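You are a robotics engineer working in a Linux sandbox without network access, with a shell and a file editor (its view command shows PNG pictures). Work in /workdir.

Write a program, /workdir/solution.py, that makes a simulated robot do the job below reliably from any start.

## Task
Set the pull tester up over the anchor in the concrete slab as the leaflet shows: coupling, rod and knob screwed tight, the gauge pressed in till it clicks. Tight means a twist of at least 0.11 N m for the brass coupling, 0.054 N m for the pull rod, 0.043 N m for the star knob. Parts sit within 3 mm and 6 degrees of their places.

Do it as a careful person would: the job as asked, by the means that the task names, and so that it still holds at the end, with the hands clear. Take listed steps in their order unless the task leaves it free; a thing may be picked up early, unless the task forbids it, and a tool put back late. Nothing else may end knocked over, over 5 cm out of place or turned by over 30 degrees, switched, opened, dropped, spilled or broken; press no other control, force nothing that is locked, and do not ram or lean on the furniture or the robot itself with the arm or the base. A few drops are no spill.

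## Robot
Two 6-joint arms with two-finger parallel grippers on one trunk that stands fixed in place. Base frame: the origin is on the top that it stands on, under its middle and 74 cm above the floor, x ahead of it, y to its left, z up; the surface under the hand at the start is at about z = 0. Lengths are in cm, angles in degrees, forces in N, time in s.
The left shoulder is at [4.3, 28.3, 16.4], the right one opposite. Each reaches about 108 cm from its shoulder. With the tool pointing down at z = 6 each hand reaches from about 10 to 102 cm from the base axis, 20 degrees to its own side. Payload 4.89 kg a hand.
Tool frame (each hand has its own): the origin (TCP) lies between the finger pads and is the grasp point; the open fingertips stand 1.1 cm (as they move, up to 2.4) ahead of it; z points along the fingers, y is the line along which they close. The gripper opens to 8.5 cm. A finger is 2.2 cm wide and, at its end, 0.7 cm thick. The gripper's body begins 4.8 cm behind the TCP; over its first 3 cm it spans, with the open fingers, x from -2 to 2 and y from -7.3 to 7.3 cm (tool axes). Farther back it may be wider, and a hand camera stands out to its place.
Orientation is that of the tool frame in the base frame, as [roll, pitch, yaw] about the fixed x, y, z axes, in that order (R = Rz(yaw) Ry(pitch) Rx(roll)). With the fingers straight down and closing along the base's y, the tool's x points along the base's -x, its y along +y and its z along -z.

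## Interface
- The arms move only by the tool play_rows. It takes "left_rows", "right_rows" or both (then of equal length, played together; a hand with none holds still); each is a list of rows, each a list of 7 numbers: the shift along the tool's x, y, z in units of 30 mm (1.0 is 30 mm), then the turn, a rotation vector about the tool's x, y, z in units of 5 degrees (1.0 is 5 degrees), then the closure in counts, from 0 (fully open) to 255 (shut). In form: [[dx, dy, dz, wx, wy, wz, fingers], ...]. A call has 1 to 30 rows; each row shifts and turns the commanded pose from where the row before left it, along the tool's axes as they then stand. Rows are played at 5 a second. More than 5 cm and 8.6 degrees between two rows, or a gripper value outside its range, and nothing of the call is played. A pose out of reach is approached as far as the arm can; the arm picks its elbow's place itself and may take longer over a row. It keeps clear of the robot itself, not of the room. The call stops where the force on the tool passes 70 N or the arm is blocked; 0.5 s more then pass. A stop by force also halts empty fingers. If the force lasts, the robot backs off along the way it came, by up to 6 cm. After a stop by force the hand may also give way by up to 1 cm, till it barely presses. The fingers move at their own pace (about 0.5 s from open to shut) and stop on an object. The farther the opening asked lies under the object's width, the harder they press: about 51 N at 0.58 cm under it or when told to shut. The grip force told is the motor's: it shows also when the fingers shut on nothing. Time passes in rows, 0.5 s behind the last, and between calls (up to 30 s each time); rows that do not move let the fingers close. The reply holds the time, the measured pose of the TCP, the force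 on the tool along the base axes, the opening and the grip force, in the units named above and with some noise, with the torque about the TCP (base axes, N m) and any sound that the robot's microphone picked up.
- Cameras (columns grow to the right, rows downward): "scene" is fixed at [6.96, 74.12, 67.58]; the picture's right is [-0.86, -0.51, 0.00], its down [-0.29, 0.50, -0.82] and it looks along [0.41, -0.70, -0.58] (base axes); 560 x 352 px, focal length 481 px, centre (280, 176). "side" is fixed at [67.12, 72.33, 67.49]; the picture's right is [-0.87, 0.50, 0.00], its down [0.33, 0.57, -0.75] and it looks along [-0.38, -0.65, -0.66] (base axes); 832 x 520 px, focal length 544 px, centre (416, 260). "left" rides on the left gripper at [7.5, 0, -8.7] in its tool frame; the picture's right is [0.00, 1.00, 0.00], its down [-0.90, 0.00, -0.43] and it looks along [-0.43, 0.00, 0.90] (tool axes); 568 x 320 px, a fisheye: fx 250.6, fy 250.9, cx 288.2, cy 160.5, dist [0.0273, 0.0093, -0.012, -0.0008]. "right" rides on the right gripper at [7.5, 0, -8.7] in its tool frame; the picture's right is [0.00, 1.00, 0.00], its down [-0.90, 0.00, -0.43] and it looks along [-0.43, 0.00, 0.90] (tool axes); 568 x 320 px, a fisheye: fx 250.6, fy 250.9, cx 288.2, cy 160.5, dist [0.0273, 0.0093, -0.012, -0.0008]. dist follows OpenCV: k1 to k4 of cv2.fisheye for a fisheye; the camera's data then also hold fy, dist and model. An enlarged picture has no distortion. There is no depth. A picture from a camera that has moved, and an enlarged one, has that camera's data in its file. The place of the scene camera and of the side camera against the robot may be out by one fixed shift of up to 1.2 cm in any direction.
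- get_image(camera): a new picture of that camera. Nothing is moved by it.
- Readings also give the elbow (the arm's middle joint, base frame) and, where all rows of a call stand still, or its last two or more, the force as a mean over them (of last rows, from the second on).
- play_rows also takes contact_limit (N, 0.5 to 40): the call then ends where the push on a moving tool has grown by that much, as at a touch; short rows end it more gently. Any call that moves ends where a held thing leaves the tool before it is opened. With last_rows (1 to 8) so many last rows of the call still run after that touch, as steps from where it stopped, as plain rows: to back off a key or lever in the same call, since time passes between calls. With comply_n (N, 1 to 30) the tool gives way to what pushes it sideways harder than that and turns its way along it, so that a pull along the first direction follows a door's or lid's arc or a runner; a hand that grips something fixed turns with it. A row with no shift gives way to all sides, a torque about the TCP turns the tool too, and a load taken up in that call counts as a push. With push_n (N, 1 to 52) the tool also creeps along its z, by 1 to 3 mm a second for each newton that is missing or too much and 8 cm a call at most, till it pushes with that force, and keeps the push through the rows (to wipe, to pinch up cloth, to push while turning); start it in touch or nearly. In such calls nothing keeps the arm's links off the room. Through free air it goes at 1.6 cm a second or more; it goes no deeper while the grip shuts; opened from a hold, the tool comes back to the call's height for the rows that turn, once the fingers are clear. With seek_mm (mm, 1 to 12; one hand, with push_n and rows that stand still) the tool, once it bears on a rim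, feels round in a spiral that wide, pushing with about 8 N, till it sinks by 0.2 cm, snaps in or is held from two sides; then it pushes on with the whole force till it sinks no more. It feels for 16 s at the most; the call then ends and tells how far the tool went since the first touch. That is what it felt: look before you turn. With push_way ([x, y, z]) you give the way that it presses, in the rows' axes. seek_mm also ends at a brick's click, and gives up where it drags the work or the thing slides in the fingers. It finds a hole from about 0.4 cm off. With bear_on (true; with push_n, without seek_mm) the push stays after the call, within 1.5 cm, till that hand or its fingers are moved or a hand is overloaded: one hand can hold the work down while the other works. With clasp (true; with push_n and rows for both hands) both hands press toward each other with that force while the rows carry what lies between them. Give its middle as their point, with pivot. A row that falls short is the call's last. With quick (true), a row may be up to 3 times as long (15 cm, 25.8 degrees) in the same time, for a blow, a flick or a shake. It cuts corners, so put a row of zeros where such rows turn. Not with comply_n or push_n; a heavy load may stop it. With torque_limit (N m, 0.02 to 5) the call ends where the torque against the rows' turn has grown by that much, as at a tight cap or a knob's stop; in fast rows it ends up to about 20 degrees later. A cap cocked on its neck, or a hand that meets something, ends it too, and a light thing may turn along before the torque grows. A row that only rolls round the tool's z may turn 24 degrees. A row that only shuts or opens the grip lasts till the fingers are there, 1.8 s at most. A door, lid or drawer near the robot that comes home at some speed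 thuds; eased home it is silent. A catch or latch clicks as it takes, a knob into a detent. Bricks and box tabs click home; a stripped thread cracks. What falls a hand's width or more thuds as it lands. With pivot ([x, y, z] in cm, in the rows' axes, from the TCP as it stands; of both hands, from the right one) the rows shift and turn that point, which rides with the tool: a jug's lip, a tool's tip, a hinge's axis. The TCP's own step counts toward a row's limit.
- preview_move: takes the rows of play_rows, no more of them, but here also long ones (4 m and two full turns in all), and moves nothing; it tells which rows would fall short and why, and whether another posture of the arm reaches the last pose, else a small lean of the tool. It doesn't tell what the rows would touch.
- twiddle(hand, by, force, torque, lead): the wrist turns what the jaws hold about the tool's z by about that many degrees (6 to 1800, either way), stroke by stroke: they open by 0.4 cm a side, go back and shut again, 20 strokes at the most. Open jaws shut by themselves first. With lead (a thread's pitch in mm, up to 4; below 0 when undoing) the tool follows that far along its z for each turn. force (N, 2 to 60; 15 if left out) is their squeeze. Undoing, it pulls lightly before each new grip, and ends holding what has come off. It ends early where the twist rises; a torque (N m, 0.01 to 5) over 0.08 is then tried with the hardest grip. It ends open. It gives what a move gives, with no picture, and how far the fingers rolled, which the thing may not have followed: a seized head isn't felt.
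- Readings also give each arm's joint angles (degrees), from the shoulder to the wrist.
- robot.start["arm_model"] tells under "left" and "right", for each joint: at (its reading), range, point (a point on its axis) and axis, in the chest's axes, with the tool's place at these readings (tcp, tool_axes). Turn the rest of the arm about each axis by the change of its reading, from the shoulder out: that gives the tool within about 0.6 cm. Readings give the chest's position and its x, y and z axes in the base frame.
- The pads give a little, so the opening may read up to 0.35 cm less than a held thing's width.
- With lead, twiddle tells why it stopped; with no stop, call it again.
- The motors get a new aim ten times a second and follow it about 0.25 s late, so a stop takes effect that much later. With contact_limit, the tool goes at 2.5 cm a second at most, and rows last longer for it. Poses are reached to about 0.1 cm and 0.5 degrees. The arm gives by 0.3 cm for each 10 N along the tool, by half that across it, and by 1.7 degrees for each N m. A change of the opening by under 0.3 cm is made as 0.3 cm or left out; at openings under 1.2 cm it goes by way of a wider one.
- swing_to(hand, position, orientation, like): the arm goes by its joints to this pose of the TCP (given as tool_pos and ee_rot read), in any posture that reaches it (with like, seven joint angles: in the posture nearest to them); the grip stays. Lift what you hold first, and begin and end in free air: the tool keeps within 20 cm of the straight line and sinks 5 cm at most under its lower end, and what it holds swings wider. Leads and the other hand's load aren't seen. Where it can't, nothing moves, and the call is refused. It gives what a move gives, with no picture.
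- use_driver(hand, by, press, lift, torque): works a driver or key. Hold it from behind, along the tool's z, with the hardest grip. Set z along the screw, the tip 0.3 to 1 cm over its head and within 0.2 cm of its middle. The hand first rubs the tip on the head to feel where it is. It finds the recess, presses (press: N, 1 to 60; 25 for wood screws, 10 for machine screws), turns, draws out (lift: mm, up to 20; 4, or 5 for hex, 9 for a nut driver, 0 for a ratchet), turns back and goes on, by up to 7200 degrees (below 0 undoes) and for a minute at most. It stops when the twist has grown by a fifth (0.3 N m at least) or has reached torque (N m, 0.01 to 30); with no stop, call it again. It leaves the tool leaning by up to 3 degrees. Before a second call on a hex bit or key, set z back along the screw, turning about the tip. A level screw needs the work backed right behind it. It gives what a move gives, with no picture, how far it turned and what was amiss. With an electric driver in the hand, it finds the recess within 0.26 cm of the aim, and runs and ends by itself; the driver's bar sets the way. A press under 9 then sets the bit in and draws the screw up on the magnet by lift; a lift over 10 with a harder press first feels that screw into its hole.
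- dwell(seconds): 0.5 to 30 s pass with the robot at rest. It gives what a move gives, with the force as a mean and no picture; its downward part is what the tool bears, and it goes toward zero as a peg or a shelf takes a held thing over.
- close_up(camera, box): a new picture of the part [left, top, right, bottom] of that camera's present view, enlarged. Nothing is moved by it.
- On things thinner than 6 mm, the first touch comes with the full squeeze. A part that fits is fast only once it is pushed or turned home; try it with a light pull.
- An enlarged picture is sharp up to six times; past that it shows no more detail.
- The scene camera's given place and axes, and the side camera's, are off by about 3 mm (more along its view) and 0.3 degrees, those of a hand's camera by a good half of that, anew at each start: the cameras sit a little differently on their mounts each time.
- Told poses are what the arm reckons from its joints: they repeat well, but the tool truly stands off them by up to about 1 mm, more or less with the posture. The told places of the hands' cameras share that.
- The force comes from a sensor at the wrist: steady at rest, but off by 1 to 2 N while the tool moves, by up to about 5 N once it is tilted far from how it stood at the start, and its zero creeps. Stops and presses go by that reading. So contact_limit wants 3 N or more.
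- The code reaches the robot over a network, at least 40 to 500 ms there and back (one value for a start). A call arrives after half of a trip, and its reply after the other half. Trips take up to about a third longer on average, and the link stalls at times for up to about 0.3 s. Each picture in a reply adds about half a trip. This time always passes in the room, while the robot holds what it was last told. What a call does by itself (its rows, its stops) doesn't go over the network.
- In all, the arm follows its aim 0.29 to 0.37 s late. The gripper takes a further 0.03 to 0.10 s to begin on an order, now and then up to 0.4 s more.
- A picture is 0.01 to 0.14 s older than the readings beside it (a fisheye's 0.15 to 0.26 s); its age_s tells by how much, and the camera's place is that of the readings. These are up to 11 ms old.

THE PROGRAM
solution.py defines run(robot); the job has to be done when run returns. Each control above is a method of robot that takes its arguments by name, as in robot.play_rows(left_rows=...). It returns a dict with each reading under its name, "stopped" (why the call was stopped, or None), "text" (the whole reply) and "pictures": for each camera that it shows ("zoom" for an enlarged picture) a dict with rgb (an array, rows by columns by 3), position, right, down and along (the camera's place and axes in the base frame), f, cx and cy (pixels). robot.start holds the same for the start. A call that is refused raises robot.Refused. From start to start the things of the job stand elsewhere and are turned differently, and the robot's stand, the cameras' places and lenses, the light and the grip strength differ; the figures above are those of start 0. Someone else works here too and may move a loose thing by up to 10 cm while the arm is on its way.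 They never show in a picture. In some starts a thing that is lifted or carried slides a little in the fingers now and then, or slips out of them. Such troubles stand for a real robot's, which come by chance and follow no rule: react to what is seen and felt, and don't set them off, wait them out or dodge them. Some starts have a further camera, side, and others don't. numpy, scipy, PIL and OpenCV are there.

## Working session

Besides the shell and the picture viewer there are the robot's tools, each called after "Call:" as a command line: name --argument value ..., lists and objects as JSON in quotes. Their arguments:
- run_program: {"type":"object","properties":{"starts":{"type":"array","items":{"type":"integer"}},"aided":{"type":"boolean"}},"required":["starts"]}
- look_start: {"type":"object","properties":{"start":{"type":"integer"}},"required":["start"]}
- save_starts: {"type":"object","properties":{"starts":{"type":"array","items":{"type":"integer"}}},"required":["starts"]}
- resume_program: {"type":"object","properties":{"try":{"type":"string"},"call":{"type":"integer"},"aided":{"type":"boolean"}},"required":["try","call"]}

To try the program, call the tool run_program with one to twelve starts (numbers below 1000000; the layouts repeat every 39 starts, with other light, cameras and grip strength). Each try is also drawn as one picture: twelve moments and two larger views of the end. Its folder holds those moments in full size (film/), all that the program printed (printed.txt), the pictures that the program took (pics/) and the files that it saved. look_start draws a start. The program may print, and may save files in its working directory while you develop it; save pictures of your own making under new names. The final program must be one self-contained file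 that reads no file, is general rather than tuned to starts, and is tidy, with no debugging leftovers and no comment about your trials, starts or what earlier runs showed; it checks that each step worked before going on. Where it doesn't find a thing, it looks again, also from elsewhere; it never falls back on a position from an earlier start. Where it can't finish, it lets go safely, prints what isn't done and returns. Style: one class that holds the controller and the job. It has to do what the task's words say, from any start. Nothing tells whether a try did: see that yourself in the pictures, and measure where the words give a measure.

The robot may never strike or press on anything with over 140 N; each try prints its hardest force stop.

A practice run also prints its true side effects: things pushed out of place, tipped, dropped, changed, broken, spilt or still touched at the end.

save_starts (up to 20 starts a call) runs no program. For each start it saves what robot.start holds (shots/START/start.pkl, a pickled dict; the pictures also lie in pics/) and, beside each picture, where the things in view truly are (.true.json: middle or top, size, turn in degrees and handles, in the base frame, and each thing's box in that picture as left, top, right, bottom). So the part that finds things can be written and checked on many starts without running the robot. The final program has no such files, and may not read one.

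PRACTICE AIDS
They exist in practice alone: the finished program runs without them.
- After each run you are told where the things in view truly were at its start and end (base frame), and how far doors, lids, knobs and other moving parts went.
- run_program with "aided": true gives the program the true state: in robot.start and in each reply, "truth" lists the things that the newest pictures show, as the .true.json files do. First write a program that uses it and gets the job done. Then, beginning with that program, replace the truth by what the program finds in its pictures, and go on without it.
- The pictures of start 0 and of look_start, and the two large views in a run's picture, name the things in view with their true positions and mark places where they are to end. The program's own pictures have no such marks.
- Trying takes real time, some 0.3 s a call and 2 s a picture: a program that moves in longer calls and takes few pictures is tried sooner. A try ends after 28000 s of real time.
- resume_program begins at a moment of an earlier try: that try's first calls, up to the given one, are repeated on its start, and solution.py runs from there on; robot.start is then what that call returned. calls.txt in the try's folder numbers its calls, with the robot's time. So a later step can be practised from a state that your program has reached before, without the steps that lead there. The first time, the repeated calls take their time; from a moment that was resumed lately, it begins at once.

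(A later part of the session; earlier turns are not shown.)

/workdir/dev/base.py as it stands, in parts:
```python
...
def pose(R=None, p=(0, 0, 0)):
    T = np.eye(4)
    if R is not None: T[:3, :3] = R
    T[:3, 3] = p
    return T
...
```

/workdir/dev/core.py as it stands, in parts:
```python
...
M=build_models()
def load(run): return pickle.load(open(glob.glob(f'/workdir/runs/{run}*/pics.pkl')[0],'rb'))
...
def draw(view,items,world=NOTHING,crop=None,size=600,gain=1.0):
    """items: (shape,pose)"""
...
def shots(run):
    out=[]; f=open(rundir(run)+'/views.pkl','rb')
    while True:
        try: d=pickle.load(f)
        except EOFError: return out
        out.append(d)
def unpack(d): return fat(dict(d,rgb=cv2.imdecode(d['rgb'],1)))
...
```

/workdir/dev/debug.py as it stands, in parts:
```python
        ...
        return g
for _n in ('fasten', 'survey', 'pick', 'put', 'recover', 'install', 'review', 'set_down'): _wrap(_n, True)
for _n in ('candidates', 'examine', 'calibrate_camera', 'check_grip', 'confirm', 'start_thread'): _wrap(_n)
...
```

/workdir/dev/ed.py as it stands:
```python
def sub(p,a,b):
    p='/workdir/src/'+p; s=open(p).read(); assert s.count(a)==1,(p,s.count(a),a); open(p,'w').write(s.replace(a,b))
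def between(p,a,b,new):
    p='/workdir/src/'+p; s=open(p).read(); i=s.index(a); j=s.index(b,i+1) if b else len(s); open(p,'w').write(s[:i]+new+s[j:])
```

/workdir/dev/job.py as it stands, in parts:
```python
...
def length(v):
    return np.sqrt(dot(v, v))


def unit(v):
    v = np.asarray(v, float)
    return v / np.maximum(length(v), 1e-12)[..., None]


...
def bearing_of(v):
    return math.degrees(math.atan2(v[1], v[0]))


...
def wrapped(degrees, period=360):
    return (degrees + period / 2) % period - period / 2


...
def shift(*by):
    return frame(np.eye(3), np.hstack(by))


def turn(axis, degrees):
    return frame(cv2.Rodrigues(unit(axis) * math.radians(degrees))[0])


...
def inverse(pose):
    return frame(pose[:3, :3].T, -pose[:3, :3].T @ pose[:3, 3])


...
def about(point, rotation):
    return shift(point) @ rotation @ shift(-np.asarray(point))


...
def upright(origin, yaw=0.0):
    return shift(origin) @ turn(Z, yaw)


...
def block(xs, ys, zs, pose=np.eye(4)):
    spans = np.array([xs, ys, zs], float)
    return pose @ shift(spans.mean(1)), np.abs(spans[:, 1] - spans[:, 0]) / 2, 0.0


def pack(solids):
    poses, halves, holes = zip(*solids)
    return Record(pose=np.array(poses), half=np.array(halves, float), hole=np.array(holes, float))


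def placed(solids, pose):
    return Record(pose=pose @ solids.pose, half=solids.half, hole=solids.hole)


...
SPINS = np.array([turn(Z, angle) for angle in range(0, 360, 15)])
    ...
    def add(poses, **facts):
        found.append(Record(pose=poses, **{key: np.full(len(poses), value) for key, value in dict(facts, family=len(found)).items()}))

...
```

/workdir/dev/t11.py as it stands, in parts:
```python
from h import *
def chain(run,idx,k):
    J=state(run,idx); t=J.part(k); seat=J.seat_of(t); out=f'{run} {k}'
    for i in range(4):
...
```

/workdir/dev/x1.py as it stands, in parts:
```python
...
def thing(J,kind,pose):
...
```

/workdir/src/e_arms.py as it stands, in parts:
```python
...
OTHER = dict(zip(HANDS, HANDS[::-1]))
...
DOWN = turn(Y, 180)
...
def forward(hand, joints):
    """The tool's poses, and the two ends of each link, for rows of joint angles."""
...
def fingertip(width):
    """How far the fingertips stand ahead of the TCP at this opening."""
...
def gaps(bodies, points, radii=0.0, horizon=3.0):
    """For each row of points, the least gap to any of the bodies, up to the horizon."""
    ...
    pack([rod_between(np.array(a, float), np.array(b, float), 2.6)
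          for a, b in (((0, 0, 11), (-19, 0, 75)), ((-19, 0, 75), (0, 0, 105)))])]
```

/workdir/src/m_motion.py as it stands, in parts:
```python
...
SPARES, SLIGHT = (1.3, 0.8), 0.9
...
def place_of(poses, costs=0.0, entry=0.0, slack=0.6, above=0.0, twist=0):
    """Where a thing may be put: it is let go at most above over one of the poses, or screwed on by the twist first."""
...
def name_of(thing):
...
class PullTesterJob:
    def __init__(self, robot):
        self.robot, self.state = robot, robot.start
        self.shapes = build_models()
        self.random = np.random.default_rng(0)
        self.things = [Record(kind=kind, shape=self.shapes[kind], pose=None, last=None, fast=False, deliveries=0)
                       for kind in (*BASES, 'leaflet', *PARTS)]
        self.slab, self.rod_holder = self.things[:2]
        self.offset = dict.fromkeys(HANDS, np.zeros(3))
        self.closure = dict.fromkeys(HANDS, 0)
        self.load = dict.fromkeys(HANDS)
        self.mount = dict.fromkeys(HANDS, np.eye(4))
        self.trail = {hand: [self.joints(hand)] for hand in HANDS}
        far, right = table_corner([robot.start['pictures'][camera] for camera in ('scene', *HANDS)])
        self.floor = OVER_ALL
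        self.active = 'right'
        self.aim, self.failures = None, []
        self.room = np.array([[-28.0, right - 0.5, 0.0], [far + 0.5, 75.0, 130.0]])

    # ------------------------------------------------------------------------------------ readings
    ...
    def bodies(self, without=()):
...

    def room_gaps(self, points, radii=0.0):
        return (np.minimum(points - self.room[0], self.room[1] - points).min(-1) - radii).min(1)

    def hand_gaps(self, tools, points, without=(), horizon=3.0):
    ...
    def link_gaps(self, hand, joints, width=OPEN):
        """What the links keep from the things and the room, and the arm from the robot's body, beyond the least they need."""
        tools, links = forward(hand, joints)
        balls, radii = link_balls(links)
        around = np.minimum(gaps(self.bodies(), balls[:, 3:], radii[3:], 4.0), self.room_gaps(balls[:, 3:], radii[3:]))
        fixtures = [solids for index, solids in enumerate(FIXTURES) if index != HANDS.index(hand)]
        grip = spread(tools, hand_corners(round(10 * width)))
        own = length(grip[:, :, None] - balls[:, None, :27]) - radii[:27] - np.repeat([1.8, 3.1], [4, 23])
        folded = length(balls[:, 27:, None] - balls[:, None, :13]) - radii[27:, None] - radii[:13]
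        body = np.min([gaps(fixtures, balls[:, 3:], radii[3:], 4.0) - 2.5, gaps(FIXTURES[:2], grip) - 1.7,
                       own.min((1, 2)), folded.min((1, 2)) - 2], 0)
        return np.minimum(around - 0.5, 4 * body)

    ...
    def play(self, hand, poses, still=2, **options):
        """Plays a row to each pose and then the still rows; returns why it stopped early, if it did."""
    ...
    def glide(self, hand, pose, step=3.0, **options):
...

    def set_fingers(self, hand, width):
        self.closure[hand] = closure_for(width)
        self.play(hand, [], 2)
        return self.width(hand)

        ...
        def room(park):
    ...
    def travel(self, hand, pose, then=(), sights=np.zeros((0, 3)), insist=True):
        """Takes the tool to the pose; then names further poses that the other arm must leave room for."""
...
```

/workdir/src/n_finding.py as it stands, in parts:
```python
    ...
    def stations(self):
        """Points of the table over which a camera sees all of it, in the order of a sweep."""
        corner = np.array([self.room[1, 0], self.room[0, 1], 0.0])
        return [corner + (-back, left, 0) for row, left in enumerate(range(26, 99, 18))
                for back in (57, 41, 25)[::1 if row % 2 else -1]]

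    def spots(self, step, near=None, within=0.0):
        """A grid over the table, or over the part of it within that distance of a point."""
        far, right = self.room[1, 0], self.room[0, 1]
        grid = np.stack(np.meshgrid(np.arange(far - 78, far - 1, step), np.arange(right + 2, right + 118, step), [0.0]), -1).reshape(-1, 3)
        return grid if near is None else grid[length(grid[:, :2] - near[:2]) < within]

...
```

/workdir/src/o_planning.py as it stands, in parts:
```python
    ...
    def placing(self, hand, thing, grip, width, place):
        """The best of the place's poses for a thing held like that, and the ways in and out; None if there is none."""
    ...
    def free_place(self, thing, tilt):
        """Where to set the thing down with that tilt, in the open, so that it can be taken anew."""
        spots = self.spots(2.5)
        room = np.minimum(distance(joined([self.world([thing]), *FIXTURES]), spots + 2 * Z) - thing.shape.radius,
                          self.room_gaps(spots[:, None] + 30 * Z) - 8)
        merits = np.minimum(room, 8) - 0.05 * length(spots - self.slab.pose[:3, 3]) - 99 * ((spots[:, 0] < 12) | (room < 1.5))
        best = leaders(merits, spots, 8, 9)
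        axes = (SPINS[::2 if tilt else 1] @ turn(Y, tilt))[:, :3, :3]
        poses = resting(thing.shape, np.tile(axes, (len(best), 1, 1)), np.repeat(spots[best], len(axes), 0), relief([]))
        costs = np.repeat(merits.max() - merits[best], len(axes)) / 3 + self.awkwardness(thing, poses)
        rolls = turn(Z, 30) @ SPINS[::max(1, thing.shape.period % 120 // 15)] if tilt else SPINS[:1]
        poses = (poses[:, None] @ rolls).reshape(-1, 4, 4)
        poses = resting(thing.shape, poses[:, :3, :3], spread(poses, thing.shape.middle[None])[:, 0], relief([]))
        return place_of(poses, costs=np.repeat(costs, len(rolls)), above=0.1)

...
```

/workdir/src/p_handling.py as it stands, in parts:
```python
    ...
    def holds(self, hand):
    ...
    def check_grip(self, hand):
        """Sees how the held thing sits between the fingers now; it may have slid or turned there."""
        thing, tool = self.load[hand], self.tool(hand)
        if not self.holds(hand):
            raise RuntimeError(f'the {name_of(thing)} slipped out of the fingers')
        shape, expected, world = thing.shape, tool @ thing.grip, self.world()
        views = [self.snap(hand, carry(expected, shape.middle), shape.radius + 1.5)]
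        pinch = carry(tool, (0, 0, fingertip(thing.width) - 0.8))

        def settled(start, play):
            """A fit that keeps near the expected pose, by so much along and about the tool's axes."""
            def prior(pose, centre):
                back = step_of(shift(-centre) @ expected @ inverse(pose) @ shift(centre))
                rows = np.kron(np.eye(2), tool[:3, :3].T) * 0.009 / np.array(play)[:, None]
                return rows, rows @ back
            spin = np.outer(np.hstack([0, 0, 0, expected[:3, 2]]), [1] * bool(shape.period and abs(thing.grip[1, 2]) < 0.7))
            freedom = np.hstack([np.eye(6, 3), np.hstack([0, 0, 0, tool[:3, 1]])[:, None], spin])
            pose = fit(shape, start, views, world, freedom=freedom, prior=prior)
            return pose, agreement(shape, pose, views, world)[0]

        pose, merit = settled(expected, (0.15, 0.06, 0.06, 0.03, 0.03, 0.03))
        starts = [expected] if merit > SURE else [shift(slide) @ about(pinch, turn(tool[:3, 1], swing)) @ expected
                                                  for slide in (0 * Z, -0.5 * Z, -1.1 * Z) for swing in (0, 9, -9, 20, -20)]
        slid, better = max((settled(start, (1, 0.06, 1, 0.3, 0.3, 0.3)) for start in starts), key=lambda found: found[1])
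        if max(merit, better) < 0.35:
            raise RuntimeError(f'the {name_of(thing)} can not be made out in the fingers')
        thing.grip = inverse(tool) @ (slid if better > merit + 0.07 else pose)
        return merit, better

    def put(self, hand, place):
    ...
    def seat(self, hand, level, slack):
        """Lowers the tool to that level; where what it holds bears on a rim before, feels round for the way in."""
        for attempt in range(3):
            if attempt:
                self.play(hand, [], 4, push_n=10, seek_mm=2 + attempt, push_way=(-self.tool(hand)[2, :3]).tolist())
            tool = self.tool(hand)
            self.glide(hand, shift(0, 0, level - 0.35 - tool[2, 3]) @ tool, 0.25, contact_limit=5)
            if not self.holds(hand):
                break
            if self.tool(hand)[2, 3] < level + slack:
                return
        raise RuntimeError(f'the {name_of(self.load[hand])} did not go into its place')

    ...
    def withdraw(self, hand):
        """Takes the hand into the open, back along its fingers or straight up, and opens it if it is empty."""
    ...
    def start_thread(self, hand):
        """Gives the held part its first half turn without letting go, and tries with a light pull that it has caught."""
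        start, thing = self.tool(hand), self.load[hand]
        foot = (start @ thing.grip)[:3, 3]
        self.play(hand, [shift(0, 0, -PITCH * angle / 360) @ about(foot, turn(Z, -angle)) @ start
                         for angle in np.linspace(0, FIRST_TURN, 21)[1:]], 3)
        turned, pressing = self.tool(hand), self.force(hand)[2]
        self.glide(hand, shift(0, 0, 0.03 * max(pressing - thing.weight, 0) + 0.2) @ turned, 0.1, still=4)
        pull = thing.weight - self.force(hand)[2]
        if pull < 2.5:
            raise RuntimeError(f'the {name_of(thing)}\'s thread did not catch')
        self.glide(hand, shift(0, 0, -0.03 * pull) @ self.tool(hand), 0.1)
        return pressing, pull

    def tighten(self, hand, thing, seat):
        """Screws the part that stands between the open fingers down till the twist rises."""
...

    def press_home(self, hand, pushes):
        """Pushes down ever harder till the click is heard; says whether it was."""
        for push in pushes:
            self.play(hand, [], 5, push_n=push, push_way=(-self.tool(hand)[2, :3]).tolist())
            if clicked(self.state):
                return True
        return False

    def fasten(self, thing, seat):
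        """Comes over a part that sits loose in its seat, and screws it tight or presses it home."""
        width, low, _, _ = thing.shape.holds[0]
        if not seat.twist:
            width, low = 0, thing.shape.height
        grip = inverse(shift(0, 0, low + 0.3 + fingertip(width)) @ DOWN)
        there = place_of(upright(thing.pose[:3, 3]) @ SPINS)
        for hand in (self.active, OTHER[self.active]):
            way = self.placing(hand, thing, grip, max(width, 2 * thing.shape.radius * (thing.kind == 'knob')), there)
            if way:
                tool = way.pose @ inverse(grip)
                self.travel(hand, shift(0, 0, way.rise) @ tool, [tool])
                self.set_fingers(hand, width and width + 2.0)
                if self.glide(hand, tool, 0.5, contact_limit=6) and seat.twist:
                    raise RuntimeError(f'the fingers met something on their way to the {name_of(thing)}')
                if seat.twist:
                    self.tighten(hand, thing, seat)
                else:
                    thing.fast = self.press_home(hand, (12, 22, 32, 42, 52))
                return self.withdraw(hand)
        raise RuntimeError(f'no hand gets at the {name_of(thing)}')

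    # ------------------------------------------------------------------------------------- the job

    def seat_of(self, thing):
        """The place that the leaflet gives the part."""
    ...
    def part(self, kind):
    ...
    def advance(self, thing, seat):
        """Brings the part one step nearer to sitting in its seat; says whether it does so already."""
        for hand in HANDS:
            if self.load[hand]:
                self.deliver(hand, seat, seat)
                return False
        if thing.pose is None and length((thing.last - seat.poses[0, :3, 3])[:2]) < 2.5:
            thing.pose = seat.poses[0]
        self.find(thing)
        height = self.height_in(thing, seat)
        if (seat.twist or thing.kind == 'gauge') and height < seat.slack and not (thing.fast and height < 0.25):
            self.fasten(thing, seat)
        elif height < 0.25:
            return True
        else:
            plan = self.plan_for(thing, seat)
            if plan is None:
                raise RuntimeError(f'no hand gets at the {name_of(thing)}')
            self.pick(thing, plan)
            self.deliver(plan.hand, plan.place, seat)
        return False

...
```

View /workdir/v/a.png

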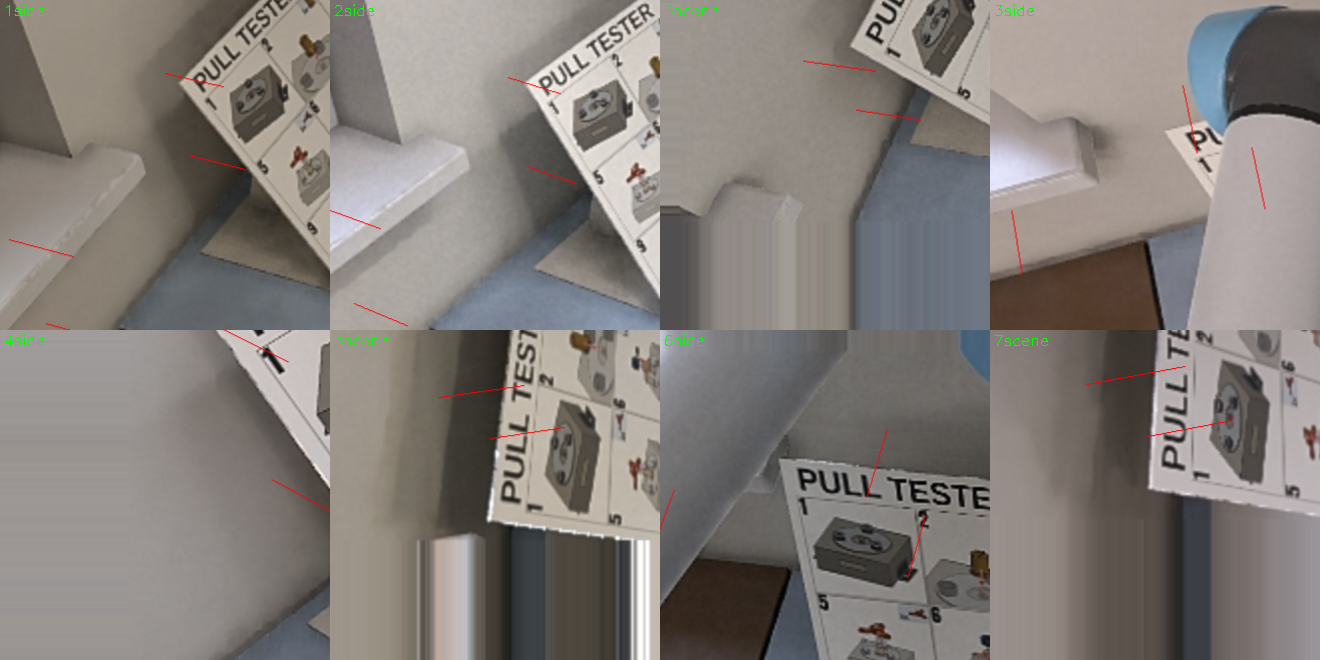

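```bash
cd /workdir/dev; python3 - <<'E'
from ed import *
sub('m_motion.py',"""        self.room = np.array([[-28.0, right - 0.5, 0.0], [far + 0.5, 75.0, 130.0]])
""","""        self.room = np.array([[-28.0, right - 0.5, 0.0], [far + 0.5, 75.0, 130.0]])
""")
sub('m_motion.py',"""        return (np.minimum(points - self.room[0], self.room[1] - points).min(-1) - radii).min(1)
""","""        walls = (np.minimum(points - self.room[0], self.room[1] - points).min(-1) - radii).min(1)
        return np.minimum(walls, gaps([placed(FURNITURE, shift(self.corner()))], points, radii, 9.0))
""")
sub('m_motion.py',"""    def room_gaps(self""",'''    def corner(self):
        """The table's far right corner."""
        return np.array([self.room[1, 0], self.room[0, 1], 0.0])

    def room_gaps(self''')
sub('n_finding.py',"""        corner = np.array([self.room[1, 0], self.room[0, 1], 0.0])
        return [corner + (-back""","""        return [self.corner() + (-back""")
sub('n_finding.py',"far, right = self.room[1, 0], self.room[0, 1]","far, right, _ = self.corner()")
sub('e_arms.py',"""          for a, b in (((0, 0, 11), (-19, 0, 75)), ((-19, 0, 75), (0, 0, 105)))])]
""","""          for a, b in (((0, 0, 11), (-19, 0, 75)), ((-19, 0, 75), (0, 0, 105)))])]
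# The window sill and what may stand on the next bench, from the table's far right corner.
FURNITURE = pack([block((-7, 0), (111, 200), (12, 22)), block((-95, 0), (135, 200), (0, 22))])
""")
sub('m_motion.py',"""        around = np.minimum(gaps(self.bodies(), balls[:, 3:], radii[3:], 4.0), self.room_gaps(balls[:, 3:], radii[3:]))
""","""        around = np.minimum(gaps(self.bodies(), balls[:, 3:], radii[3:], 6.5) - 3, self.room_gaps(balls[:, 3:], radii[3:]) - 1)
""")
sub('m_motion.py',"return np.minimum(around - 0.5, 4 * body)","return np.minimum(around, 4 * body)")
sub('o_planning.py',"""                          self.room_gaps(spots[:, None] + 30 * Z) - 8)
        merits = np.minimum(room, 8) - 0.05 * length(spots - self.slab.pose[:3, 3]) - 99 * ((spots[:, 0] < 12) | (room < 1.5))
""","""                          self.room_gaps(spots[:, None] + 30 * Z) - 8)
        unfit = (spots[:, 0] < 12) | (spots[:, 1] > self.corner()[1] + 105) | (room < 1.5)
        merits = np.minimum(room, 8) - 0.05 * length(spots - self.slab.pose[:3, 3]) - 99 * unfit
""")
sub('m_motion.py',"return np.minimum(walls, gaps([placed(FURNITURE, shift(self.corner()))], points, radii, 9.0))","return np.minimum(walls, gaps([placed(FURNITURE, shift(self.corner()))], points, radii, 16.0))")
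# pressing
sub('p_handling.py',"self.play(hand, [], 4, push_n=10, seek_mm=2 + attempt, push_way=(-self.tool(hand)[2, :3]).tolist())","self.push(hand, 10, seek_mm=2 + attempt)")
sub('p_handling.py',"self.play(hand, [], 5, push_n=push, push_way=(-self.tool(hand)[2, :3]).tolist())","self.push(hand, force)")
sub('p_handling.py',"def press_home(self, hand, pushes):","def press_home(self, hand, forces):")
sub('p_handling.py',"for push in pushes:","for force in forces:")
sub('m_motion.py',"""    def set_fingers(self""",'''    def push(self, hand, force, **options):
        """Pushes straight down, allowing for the arm giving twice as much along the tool as across it."""
        self.play(hand, [], 5, push_n=force, push_way=unit(-self.tool(hand)[2, :3] * (1, 1, 2)).tolist(), **options)

    def set_fingers(self''')
between('p_handling.py',"    def fasten(","    # ------------------------------------------------------------------------------------- the job",'''    def come_over(self, thing, width, level):
        """Brings a hand straight down on the part, its fingers round that width and their tips at that level; returns which."""
        grip = inverse(shift(0, 0, level + fingertip(width)) @ DOWN)
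        for hand in (self.active, OTHER[self.active]):
            way = self.placing(hand, thing, grip, width, place_of(upright(thing.pose[:3, 3]) @ SPINS))
            if way:
                tool = way.pose @ inverse(grip)
                self.travel(hand, shift(0, 0, way.rise) @ tool, [tool])
                self.set_fingers(hand, width and width + SLIGHT)
                if self.glide(hand, tool, 0.5, contact_limit=6) and width:
                    raise RuntimeError(f'the fingers met something on their way to the {name_of(thing)}')
                return hand
        raise RuntimeError(f'no hand gets at the {name_of(thing)}')

    def fasten(self, thing, seat):
        """Screws a part that sits loose in its seat tight, or presses it home."""
        if seat.twist:
            width, low, _, _ = thing.shape.holds[-1]
            hand = self.come_over(thing, width, low + 0.3)
            self.tighten(hand, thing, seat)
        else:
            hand = self.come_over(thing, 0, thing.shape.height + 0.3)
            thing.fast = self.press_home(hand, (12, 22, 32, 42, 52))
        self.withdraw(hand)

    def true_up(self, gauge):
        """Says whether the gauge stands where the leaflet shows it; if not, turns the cell back by it."""
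        cell, centre = self.part('cell'), self.slab.pose[:3, 3]
        error = wrapped(bearing_of(self.seat_of(cell).poses[0, :3, 0]) - bearing_of(gauge.pose[:3, 3] - centre))
        if abs(error) < 1.8:
            return True
        back, (width, low, _, _) = about(centre, turn(Z, error)), gauge.shape.holds[0]
        hand = self.come_over(gauge, width, low + 0.3)
        self.set_fingers(hand, width - 0.2)
        self.glide(hand, back @ self.tool(hand), 0.1, contact_limit=12)
        self.set_fingers(hand, width + SLIGHT)
        cell.pose, gauge.pose = back @ cell.pose, back @ gauge.pose
        self.withdraw(hand)
        return False

''')
sub('p_handling.py',"""        elif height < 0.25:
            return True
""","""        elif height < 0.25:
            return thing.kind != 'gauge' or self.true_up(thing)
""")
sub('p_handling.py',"""        return merit, better
""","")
sub('p_handling.py',"""        return pressing, pull
""","")
E
cat > x4.py <<'E'

import os as _o
_N=int(_o.getcwd().split('start')[-1])
_PLAN={0:('rod','cell','washer'),1:('bridge','coupling','gauge'),2:('leg','knob','bearing','rod'),3:('cell','bridge','washer')}[_N%4]
_fol=PullTesterJob.follow; _done=set(); _rn=np.random.default_rng(_N)
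def _follow(self,hand,rows):
    t=self.load[hand]
    if t and t.kind in _PLAN and t.kind not in _done and len(rows)>2:
        _done.add(t.kind); k=int(_rn.integers(1,len(rows))); self.play(hand,forward(hand,rows[:k])[0],0)
        print('drop',t.kind,self.tool(hand)[:3,3].round())
        self.closure[hand]=0; self.play(hand,[],3); self.closure[hand]=255; self.play(hand,[],3)
        raise RuntimeError(f'the {name_of(t)} slipped out of the fingers')
    _fol(self,hand,rows)
PullTesterJob.follow=_follow
_so=PullTesterJob.seat_of
def _seat(self,t):
    s=_so(self,t)
    if t.kind=='cell' and not self.part('knob').fast and _N%2: s.poses=s.poses@turn(Z,4)
    return s
PullTesterJob.seat_of=_seat
E
cd ..; sed -i "s/'fasten', 'survey'/'fasten', 'true_up', 'survey'/" dev/debug.py; ./build.sh dev/x4.py; cd dev; python3 t11.py
```

```text
021_start10 coupling | r3.9 L90 -> [ 48. -12.   2.] up[-0.  -1.  -0.1] 8s | r4.0 L58 -> [ 48. -14.   0.] up[0. 0. 1.] 6s | r0.0 L0 -> [22.  1.  7.] up[0. 0. 1.] 0s
021_start10 coupling | r3.8 L90 -> [ 48. -12.   2.] up[-0.  -1.  -0.1] 5s | r3.9 L45 -> [ 48. -14.   0.] up[0. 0. 1.] 3s | r0.0 L0 -> [22.  1.  7.] up[0. 0. 1.] 0s
021_start11 gauge | r6.5 L130 -> [53. -2.  2.] up[ 0.5 -0.9  0. ] 31s | r3.1 L45 -> [32.  4. 16.] up[0. 0. 1.] 5s
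021_start11 gauge | r2.9 L72 -> [53. -2.  2.] up[ 0.5 -0.9  0. ] 24s | r3.1 L45 -> [32.  4. 16.] up[0. 0. 1.] 5s
021_start14 coupling | r9.6 L150 -> [56. -7.  2.] up[-0.  -1.  -0.1] 14s | r3.9 L58 -> [56. -9.  0.] up[0. 0. 1.] 4s | r0.0 L0 -> [32.  6.  7.] up[0. 0. 1.] 0s
```

Call:
run_program --starts '[56,57,58,39,40,42,45,51]' --aided true

```text
start 56: the program ran to its end; ended at 2209 s after 750 calls; force stops 0; side effects: none; picture: runs/026_start56/film.png
truly, at the start (base frame, cm): tester leg middle [43.9, 31.7, 3.2], turned -172.0 degrees; tester leg middle [53.9, 5.8, 3.2], turned 111.0 degrees; tester leg middle [24.5, 11.8, 3.2], turned -17.0 degrees; tester bridge middle [22.0, 36.2, 2.0], turned 11.0 degrees; load cell middle [14.5, -22.9, 1.4], turned -119.0 degrees; thrust bearing middle [54.7, -11.2, 0.6], turned -99.0 degrees; hardened washer middle [30.7, -33.6, 2.5], turned -86.0 degrees; brass coupling middle [33.6, -42.4, 1.7], turned 54.0 degrees; pull rod middle [36.6, -18.9, 7.1], turned -86.0 degrees; star knob middle [24.5, -40.7, 1.9], turned 144.0 degrees; force gauge middle [30.0, -19.7, 3.4], turned -157.0 degrees; pull tester leaflet middle [61.2, 30.8, 13.3], turned -92.0 degrees; gauge holder middle [29.4, -27.0, 1.4], turned -86.0 degrees
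truly, at the end (base frame, cm): tester leg middle [29.3, 5.2, 10.2], turned 144.0 degrees; tester leg middle [29.3, -4.1, 10.2], turned 17.0 degrees; tester leg middle [37.4, 0.5, 10.2], turned 22.0 degrees; tester bridge middle [31.3, 1.7, 13.5], turned 30.0 degrees; load cell middle [32.0, -2.1, 16.0], turned -90.0 degrees; thrust bearing middle [32.0, 0.5, 18.0], turned -81.0 degrees; hardened washer middle [32.0, 0.5, 18.7], turned -79.0 degrees; brass coupling middle [32.0, 0.5, 8.5], turned -58.0 degrees; pull rod middle [32.0, 0.5, 14.5], turned -41.0 degrees; star knob middle [32.0, 0.5, 20.4], turned 118.0 degrees; force gauge middle [53.5, -2.0, 2.0], turned -105.0 degrees; pull tester leaflet middle [61.2, 30.8, 13.3], turned -92.0 degrees; gauge holder middle [29.4, -27.0, 1.4], turned -86.0 degrees; leg and bridge holder middle [28.1, 26.1, 1.5], turned -82.0 degrees
drop rod [ 36. -11.  20.]
Trying again: the rod slipped out of the fingers.
drop cell [28. -6. 22.]
Trying again: the cell slipped out of the fingers.
Trying again: the right arm has no free way.
Trying again: the right arm has no free way.
Trying again: the right arm has no free way.
Trying again: the right arm has no free way.
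drop washer [ 36. -20.  20.]
Trying again: the washer slipped out of the fingers.
Trying again: the gauge did not go into its place.
Trying again: the gauge did not go into its place.
Trying again: the gauge did not go into its place.
Trying again: the gauge met something over its place.
Trying again: the gauge did not go into its place.
Trying again: the gauge did not go into its place.
Trying again: the gauge did not go into its place.
Stopped: the gauge did not go into its place. Not fitted: gauge.

start 57: the program ran to its end; ended at 1643 s after 558 calls; force stops 0; side effects: none; picture: runs/026_start57/film.png
truly, at the start (base frame, cm): tester leg middle [36.4, 18.0, 3.2], turned 111.0 degrees; tester leg middle [35.1, 31.9, 3.2], turned -173.0 degrees; tester leg middle [41.1, 9.7, 3.2], turned 12.0 degrees; tester bridge middle [13.9, 13.8, 2.5], turned -85.0 degrees; load cell middle [21.5, -27.3, 3.1], turned 36.0 degrees; thrust bearing middle [19.6, -46.3, 1.5], turned 75.0 degrees; hardened washer middle [30.7, -42.8, 2.5], turned -96.0 degrees; brass coupling middle [24.7, -52.5, 1.7], turned -113.0 degrees; pull rod middle [39.1, -29.4, 7.1], turned -96.0 degrees; star knob middle [33.3, -25.9, 3.0], turned 4.0 degrees; force gauge middle [46.7, -44.9, 2.0], turned 117.0 degrees; gauge holder middle [30.6, -36.2, 1.4], turned -96.0 degrees; pull tester leaflet middle [60.8, 18.2, 13.3], turned -89.0 degrees; leg and bridge holder middle [21.2, 16.7, 1.5], turned -64.0 degrees
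truly, at the end (base frame, cm): tester leg middle [29.3, -4.8, 10.2], turned 91.0 degrees; tester leg middle [29.3, -14.2, 10.2], turned 97.0 degrees; tester leg middle [37.4, -9.5, 10.2], turned -6.0 degrees; tester bridge middle [33.4, -9.5, 13.5], turned -90.0 degrees; load cell middle [32.0, -12.1, 16.0], turned -90.0 degrees; thrust bearing middle [32.0, -9.6, 18.0], turned 71.0 degrees; hardened washer middle [31.9, -9.5, 18.7], turned -30.0 degrees; brass coupling middle [32.0, -9.5, 8.5], turned 73.0 degrees; pull rod middle [32.0, -9.5, 14.5], turned 120.0 degrees; star knob middle [32.0, -9.5, 20.4], turned -166.0 degrees; force gauge middle [32.0, -16.2, 17.7], turned 44.0 degrees; gauge holder middle [30.5, -36.2, 1.4], turned -96.0 degrees
drop coupling [ 27. -52.  12.]
Trying again: the coupling slipped out of the fingers.
Trying again: the fingers missed the coupling.
drop bridge [24. -0. 23.]
Trying again: the bridge slipped out of the fingers.
drop gauge [ 37. -20.  23.]
Trying again: the gauge slipped out of the fingers.
Trying again: the gauge slipped out of the fingers.
The pull tester is set up.

start 58: the program ran to its end; ended at 1979 s after 633 calls; force stops 0; side effects: none; picture: runs/026_start58/film.png
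truly, at the start (base frame, cm): tester leg middle [39.9, 24.2, 3.2], turned 159.0 degrees; tester leg middle [42.8, 35.1, 3.2], turned -80.0 degrees; tester leg middle [53.9, 7.8, 3.2], turned 42.0 degrees; tester bridge middle [12.8, 22.4, 1.8], turned -171.0 degrees; load cell middle [21.6, -25.0, 2.0], turned 0.0 degrees; thrust bearing middle [23.3, -38.7, 0.6], turned -155.0 degrees; hardened washer middle [33.8, -29.4, 2.5], turned -91.0 degrees; brass coupling middle [18.8, -13.2, 1.7], turned 80.0 degrees; pull rod middle [41.2, -15.3, 7.1], turned -91.0 degrees; star knob middle [45.6, -28.0, 1.9], turned 81.0 degrees; force gauge middle [49.8, -5.7, 2.0], turned 112.0 degrees; pull tester leaflet middle [61.4, 32.8, 13.3], turned -91.0 degrees
truly, at the end (base frame, cm): tester leg middle [37.4, 5.5, 10.2], turned 114.0 degrees; tester leg middle [29.3, 10.2, 10.2], turned -122.0 degrees; tester leg middle [29.3, 0.8, 10.2], turned -39.0 degrees; tester bridge middle [33.3, 5.5, 13.5], turned -90.0 degrees; load cell middle [32.0, 2.9, 16.0], turned -90.0 degrees; thrust bearing middle [32.0, 5.4, 18.0], turned -129.0 degrees; hardened washer middle [32.0, 5.4, 18.7], turned -38.0 degrees; brass coupling middle [32.0, 5.5, 8.5], turned -73.0 degrees; pull rod middle [32.0, 5.5, 14.5], turned -179.0 degrees; star knob middle [32.0, 5.5, 20.4], turned 73.0 degrees; force gauge middle [32.0, -1.1, 17.7], turned 155.0 degrees; gauge holder middle [33.2, -22.8, 1.4], turned -92.0 degrees; leg and bridge holder middle [24.6, 30.8, 1.5], turned -85.0 degrees; pull tester leaflet middle [61.4, 32.8, 13.3], turned -91.0 degrees
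drop rod [38. -4. 20.]
Trying again: the rod slipped out of the fingers.
drop leg [40. 17. 15.]
Trying again: the leg slipped out of the fingers.
drop bearing [ 34. -15.  24.]
Trying again: the bearing slipped out of the fingers.
Trying again: the knob did not come up.
drop knob [37.  1. 24.]
Trying again: the knob slipped out of the fingers.
The pull tester is set up.

start 39: the program ran to its end; ended at 908 s after 285 calls; force stops 0; side effects: none; picture: runs/026_start39/film.png
truly, at the start (base frame, cm): tester leg middle [47.9, 22.6, 3.2], turned 68.0 degrees; tester leg middle [48.2, 18.4, 3.2], turned 48.0 degrees; tester leg middle [46.5, 27.5, 3.2], turned -60.0 degrees; tester bridge middle [20.6, 20.2, 2.2], turned -144.0 degrees; load cell middle [22.9, -14.1, 1.9], turned -118.0 degrees; thrust bearing middle [8.8, -19.2, 0.6], turned -56.0 degrees; hardened washer middle [33.3, -32.6, 2.5], turned -90.0 degrees; brass coupling middle [26.6, -38.5, 1.7], turned 124.0 degrees; pull rod middle [40.3, -18.4, 7.1], turned -90.0 degrees; star knob middle [38.4, -39.5, 1.6], turned -1.0 degrees; force gauge middle [49.3, -2.9, 2.0], turned -27.0 degrees; pull tester leaflet middle [61.4, 27.6, 13.3], turned -92.0 degrees; leg and bridge holder middle [30.9, 27.3, 1.5], turned -78.0 degrees; gauge holder middle [32.5, -26.0, 1.4], turned -90.0 degrees
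truly, at the end (base frame, cm): 
drop bridge [31.  2. 26.]
Trying again: the bridge slipped out of the fingers.
Trying again: no hand gets at the bridge.
Trying again: no hand gets at the bridge.
Trying again: no hand gets at the bridge.
Trying again: no hand gets at the bridge.
Trying again: no hand gets at the bridge.
Trying again: no hand gets at the bridge.
Stopped: no hand gets at the bridge. Not fitted: bridge, cell, bearing, washer, knob, gauge.

start 40: the program ran to its end; ended at 1048 s after 372 calls; force stops 1, the hardest at 70 N; side effects: none; picture: runs/026_start40/film.png
truly, at the start (base frame, cm): tester leg middle [13.0, 7.0, 3.2], turned -115.0 degrees; tester leg middle [43.6, 41.1, 3.2], turned -167.0 degrees; tester leg middle [32.2, 20.9, 0.9], turned -179.0 degrees; tester bridge middle [27.0, 44.2, 2.0], turned -156.0 degrees; load cell middle [25.5, -7.8, 1.4], turned -23.0 degrees; thrust bearing middle [20.2, -34.8, 0.6], turned -70.0 degrees; hardened washer middle [33.3, -27.6, 2.5], turned -90.0 degrees; brass coupling middle [45.1, 2.7, 1.7], turned -156.0 degrees; pull rod middle [40.3, -13.4, 7.1], turned -90.0 degrees; star knob middle [22.9, -25.7, 3.0], turned -79.0 degrees; force gauge middle [48.9, -6.2, 2.0], turned 149.0 degrees; pull tester leaflet middle [60.6, 31.0, 13.3], turned -92.0 degrees; gauge holder middle [32.5, -21.0, 1.4], turned -90.0 degrees; leg and bridge holder middle [26.5, 33.2, 1.5], turned -98.0 degrees
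truly, at the end (base frame, cm): tester leg middle [29.3, 0.8, 10.2], turned -134.0 degrees; tester leg middle [29.3, 10.2, 10.2], turned 138.0 degrees; tester leg middle [37.4, 5.5, 10.2], turned 130.0 degrees; tester bridge middle [33.4, 5.5, 13.5], turned -90.0 degrees; load cell middle [27.3, -8.8, 4.9], turned -86.0 degrees; thrust bearing middle [20.2, -34.8, 0.6], turned -70.0 degrees; hardened washer middle [33.3, -27.7, 2.5], turned -90.0 degrees; brass coupling middle [32.0, 5.5, 8.5], turned -7.0 degrees; pull rod middle [32.0, 5.5, 14.5], turned -40.0 degrees; star knob middle [22.9, -25.8, 3.0], turned -79.0 degrees; force gauge middle [50.2, -6.1, 1.6], turned 135.0 degrees; gauge holder middle [32.5, -21.2, 1.4], turned -90.0 degrees
drop rod [36. -2. 22.]
Trying again: the rod slipped out of the fingers.
drop cell [24. -2. 26.]
Trying again: the cell slipped out of the fingers.
Trying again: no hand gets at the cell.
Trying again: no hand gets at the cell.
Trying again: no hand gets at the cell.
Trying again: no hand gets at the cell.
Trying again: no hand gets at the cell.
Trying again: no hand gets at the cell.
Stopped: no hand gets at the cell. Not fitted: cell, bearing, washer, knob, gauge.

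start 42: the program ran to its end; ended at 1335 s after 495 calls; force stops 0; side effects: none; picture: runs/026_start42/film.png
truly, at the start (base frame, cm): tester leg middle [19.3, 19.2, 3.2], turned 59.0 degrees; tester leg middle [46.1, 25.6, 3.2], turned -128.0 degrees; tester leg middle [46.6, 13.1, 3.2], turned -9.0 degrees; tester bridge middle [25.0, 38.9, 2.5], turned -116.0 degrees; load cell middle [22.2, -6.8, 2.0], turned 12.0 degrees; thrust bearing middle [49.9, -4.5, 0.6], turned 153.0 degrees; hardened washer middle [33.3, -22.6, 2.5], turned -90.0 degrees; brass coupling middle [50.1, 2.7, 1.7], turned -91.0 degrees; pull rod middle [40.3, -8.4, 7.1], turned -90.0 degrees; star knob middle [47.5, -25.5, 1.6], turned 64.0 degrees; force gauge middle [17.5, -27.1, 2.0], turned 31.0 degrees; pull tester leaflet middle [61.4, 30.3, 13.3], turned -91.0 degrees
truly, at the end (base frame, cm): tester leg middle [29.3, 5.8, 10.2], turned 94.0 degrees; tester leg middle [29.3, 15.2, 10.2], turned -161.0 degrees; tester leg middle [37.4, 10.5, 10.2], turned -18.0 degrees; tester bridge middle [33.4, 10.5, 13.5], turned -90.0 degrees; load cell middle [32.1, 7.9, 16.0], turned -89.0 degrees; thrust bearing middle [32.0, 10.4, 18.0], turned 159.0 degrees; hardened washer middle [32.0, 10.4, 18.7], turned -51.0 degrees; brass coupling middle [32.0, 10.5, 8.5], turned 100.0 degrees; pull rod middle [32.0, 10.5, 14.5], turned 160.0 degrees; star knob middle [32.0, 10.5, 20.4], turned -105.0 degrees; force gauge middle [32.2, 3.8, 17.7], turned 33.0 degrees; gauge holder middle [32.5, -16.0, 1.4], turned -90.0 degrees
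drop rod [39. -4. 19.]
Trying again: the rod slipped out of the fingers.
drop leg [40. 11. 17.]
Trying again: the leg slipped out of the fingers.
drop bearing [41.  4. 22.]
Trying again: the bearing slipped out of the fingers.
drop knob [ 46. -10.  18.]
Trying again: the knob slipped out of the fingers.
The pull tester is set up.

start 45: the program ran to its end; ended at 964 s after 346 calls; force stops 0; side effects: none; picture: runs/026_start45/film.png
truly, at the start (base frame, cm): tester leg middle [30.2, 38.1, 3.2], turned -4.0 degrees; tester leg middle [44.6, -2.8, 3.2], turned -144.0 degrees; tester leg middle [34.9, 19.2, 3.2], turned 57.0 degrees; tester bridge middle [5.0, 15.1, 2.0], turned 158.0 degrees; load cell middle [15.9, -21.7, 2.8], turned -86.0 degrees; thrust bearing middle [4.4, -18.8, 0.6], turned -97.0 degrees; hardened washer middle [24.2, -32.6, 2.5], turned -86.0 degrees; brass coupling middle [34.4, -2.9, 1.7], turned 137.0 degrees; pull rod middle [30.3, -18.0, 7.1], turned -86.0 degrees; star knob middle [25.6, -39.8, 1.6], turned -75.0 degrees; force gauge middle [38.7, -18.1, 2.0], turned -179.0 degrees; pull tester leaflet middle [51.4, 26.5, 13.3], turned -90.0 degrees; gauge holder middle [23.0, -26.1, 1.4], turned -86.0 degrees
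truly, at the end (base frame, cm): tester leg middle [19.3, 5.2, 10.2], turned -65.0 degrees; tester leg middle [19.3, -4.2, 10.2], turned -178.0 degrees; tester leg middle [27.4, 0.5, 10.2], turned 25.0 degrees; tester bridge middle [5.2, 7.3, 1.1], turned 55.0 degrees; load cell middle [15.9, -21.7, 2.8], turned -86.0 degrees; thrust bearing middle [4.4, -18.8, 0.6], turned -97.0 degrees; hardened washer middle [24.2, -32.6, 2.5], turned -86.0 degrees; brass coupling middle [22.0, 0.5, 8.5], turned -98.0 degrees; pull rod middle [22.0, 0.5, 14.5], turned 132.0 degrees; star knob middle [25.6, -39.8, 1.6], turned -75.0 degrees; force gauge middle [38.7, -18.1, 2.0], turned -179.0 degrees; leg and bridge holder middle [14.9, 23.3, 1.5], turned -71.0 degrees; gauge holder middle [23.0, -26.1, 1.4], turned -86.0 degrees
Trying again: the fingers missed the coupling.
drop coupling [26. -1. 15.]
Trying again: the coupling slipped out of the fingers.
Trying again: the coupling is no longer where it was.
drop bridge [14.  8. 25.]
Trying again: the bridge slipped out of the fingers.
Trying again: no hand gets at the bridge.
Trying again: no hand gets at the bridge.
Trying again: no hand gets at the bridge.
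Trying again: no hand gets at the bridge.
Trying again: no hand gets at the bridge.
Trying again: no hand gets at the bridge.
Stopped: no hand gets at the bridge. Not fitted: bridge, cell, bearing, washer, knob, gauge.

start 51: the program ran to its end; ended at 869 s after 287 calls; force stops 0; side effects: none; picture: runs/026_start51/film.png
truly, at the start (base frame, cm): tester leg middle [42.2, 33.2, 3.2], turned -31.0 degrees; tester leg middle [22.2, 37.5, 3.2], turned -10.0 degrees; tester leg middle [49.7, -4.4, 3.2], turned 64.0 degrees; tester bridge middle [13.6, 14.9, 1.9], turned 104.0 degrees; load cell middle [19.4, -37.3, 1.4], turned -59.0 degrees; thrust bearing middle [14.6, -8.6, 0.6], turned 74.0 degrees; hardened washer middle [32.6, -30.8, 2.5], turned -88.0 degrees; brass coupling middle [45.8, -30.4, 1.7], turned 83.0 degrees; pull rod middle [39.0, -16.3, 7.1], turned -88.0 degrees; star knob middle [34.9, -42.0, 1.6], turned 113.0 degrees; force gauge middle [32.1, -16.9, 3.4], turned 97.0 degrees; pull tester leaflet middle [58.5, 25.4, 13.3], turned -90.0 degrees; gauge holder middle [31.5, -24.2, 1.4], turned -88.0 degrees
truly, at the end (base frame, cm): tester leg middle [29.3, -4.2, 10.2], turned -121.0 degrees; tester leg middle [29.3, 5.2, 10.2], turned 56.0 degrees; tester leg middle [37.4, 0.5, 10.2], turned 77.0 degrees; tester bridge middle [16.7, 9.5, 1.1], turned -11.0 degrees; load cell middle [19.4, -37.3, 1.4], turned -59.0 degrees; thrust bearing middle [14.6, -8.6, 0.6], turned 74.0 degrees; hardened washer middle [32.6, -30.8, 2.5], turned -88.0 degrees; brass coupling middle [32.0, 0.5, 8.5], turned -57.0 degrees; pull rod middle [32.0, 0.5, 14.5], turned 118.0 degrees; star knob middle [34.9, -42.0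, 1.6], turned 113.0 degrees; force gauge middle [32.1, -16.9, 3.4], turned 97.0 degrees; leg and bridge holder middle [26.2, 22.5, 1.5], turned -79.0 degrees; gauge holder middle [31.5, -24.2, 1.4], turned -88.0 degrees; pull tester leaflet middle [58.5, 25.4, 13.3], turned -90.0 degrees
drop bridge [21.  9. 20.]
Trying again: the bridge slipped out of the fingers.
Trying again: the fingers missed the bridge.
Trying again: no hand gets at the bridge.
Trying again: no hand gets at the bridge.
Trying again: no hand gets at the bridge.
Trying again: no hand gets at the bridge.
Trying again: no hand gets at the bridge.
Trying again: no hand gets at the bridge.
Stopped: no hand gets at the bridge. Not fitted: bridge, cell, bearing, washer, knob, gauge.
```

```bash
cd /workdir/dev; cat show.py; for s in 39 40 45 51; do echo == $s; grep -A14 -m1 'drop\|NOPE' /dev/null; tac ../runs/026_start$s/log.txt | grep -m1 examine | cut -c1-120; done; echo; grep -A16 'install gauge' ../runs/026_start56/log.txt | cut -c1-150; python3 - <<'E'
from h import *
ims=[]
for s in (39,40,45,51):
    S=shots(f'026_start{s}'); v=unpack(S[-1]); k='cell' if s==40 else 'bridge'; T=dict(S[-1]['things'])[k]
    ims.append(draw(v,[(M[k],T)],size=420))
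S=shots('026_start56'); idx=[i for i,d in enumerate(S) if d['load'] and d['load'][0]=='gauge']
for i in (idx[0]-4,idx[1],idx[3],idx[-3]):
    d=S[i]; v=unpack(d); it=[(M['cell'],dict(d['things'])['cell'])]+([(M['gauge'],d['tool']@d['load'][1])] if d['load'] else [])
    ims.append(draw(v,it,size=420))
cv2.imwrite('/workdir/v/a.png',np.vstack([np.hstack(ims[:4]),np.hstack(ims[4:])]))
E
```

```text
from core import *
# show.py RUN cols size idx... ; overlay with 'o' as last argument
S=shots(sys.argv[1]); cols,sz=int(sys.argv[2]),int(sys.argv[3]); over=sys.argv[-1]=='o'; ims=[]
for i in map(int,sys.argv[4:len(sys.argv)-over]):
    v=unpack(S[i]); nxt=next((d for d in S[i+1:] if any(a[1] is not b[1] and (a[1] is None or b[1] is None or not np.array_equal(a[1],b[1])) for a,b in zip(d['things'],S[i]['things']))),S[i])
    items=[(M[k],P) for k,P in nxt['things'] if P is not None and not(v.load and k==v.load[0])]+([(M[v.load[0]],v.tool@v.load[1])] if v.load else [])
    im=draw(v,items if over else [],joined([NOTHING]+[placed(s.solids,P) for s,P in items]),size=sz); cv2.putText(im,f"{i} {v.tag}",(4,14),0,0.45,(0,255,255),1); ims.append(im)
mont(ims,'/workdir/v/a.png',cols,sz,sz)
== 39
 examine bridge v88+2 True <7.56 11.18 2.17 t180 y-154> m0.55 
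== 40
 examine cell v105+2 True <28.53 -7.98 2.39 t89 y-81> m0.73 
== 45
 examine bridge v104+2 True <4.13 8.11 2.24 t180 y-155> m0.53 
== 51
 examine bridge v87+2 True <16.98 10.79 2.17 t180 y139> m0.56 

install gauge t1651 #577
 examine cell v155+2 True <32.01 0.46 14.63 t1 y-90> m0.74 
 examine gauge v157+2 True <30.03 -19.73 1.41 t0 y-89> m0.83 
 plan gauge @<32.03 -6.14 15.80 t0 y0> 50  r cost0.4 lean0 g<0.00 0.00 3.98 t180 y-75> sp1.3 st5.0 lift[0.00 0.00 8.00]  
 pick gauge t1667 #585
  confirm gauge v159+1 <29.99 -19.68 1.41 t0 y-89>  
 put right t1689 #594
  check_grip right v160+1   <0.02 0.01 3.99 t180 y-75> 
  check_grip right v161+1   <0.02 0.01 3.99 t180 y-75> 
  #601 r cont5 p[32.04 -6.14 20.92] F[0.30 -0.70 1.30] w4.83 TOUCH 
  #602 r push10 seek3 p[32.08 -6.42 20.89] F[-0.14 -1.17 7.08] w4.83  
  #603 r cont5 p[32.00 -6.42 20.92] F[0.80 -0.20 1.70] w4.83 TOUCH 
  #604 r push10 seek4 p[31.99 -6.40 20.88] F[-0.31 -1.37 7.13] w4.83  
  #605 r cont5 p[31.98 -6.38 20.91] F[0.00 0.20 1.80] w4.83 TOUCH 
 put right !! the gauge did not go into its place
 recover  t1736 #605
 put right t1742 #608
```

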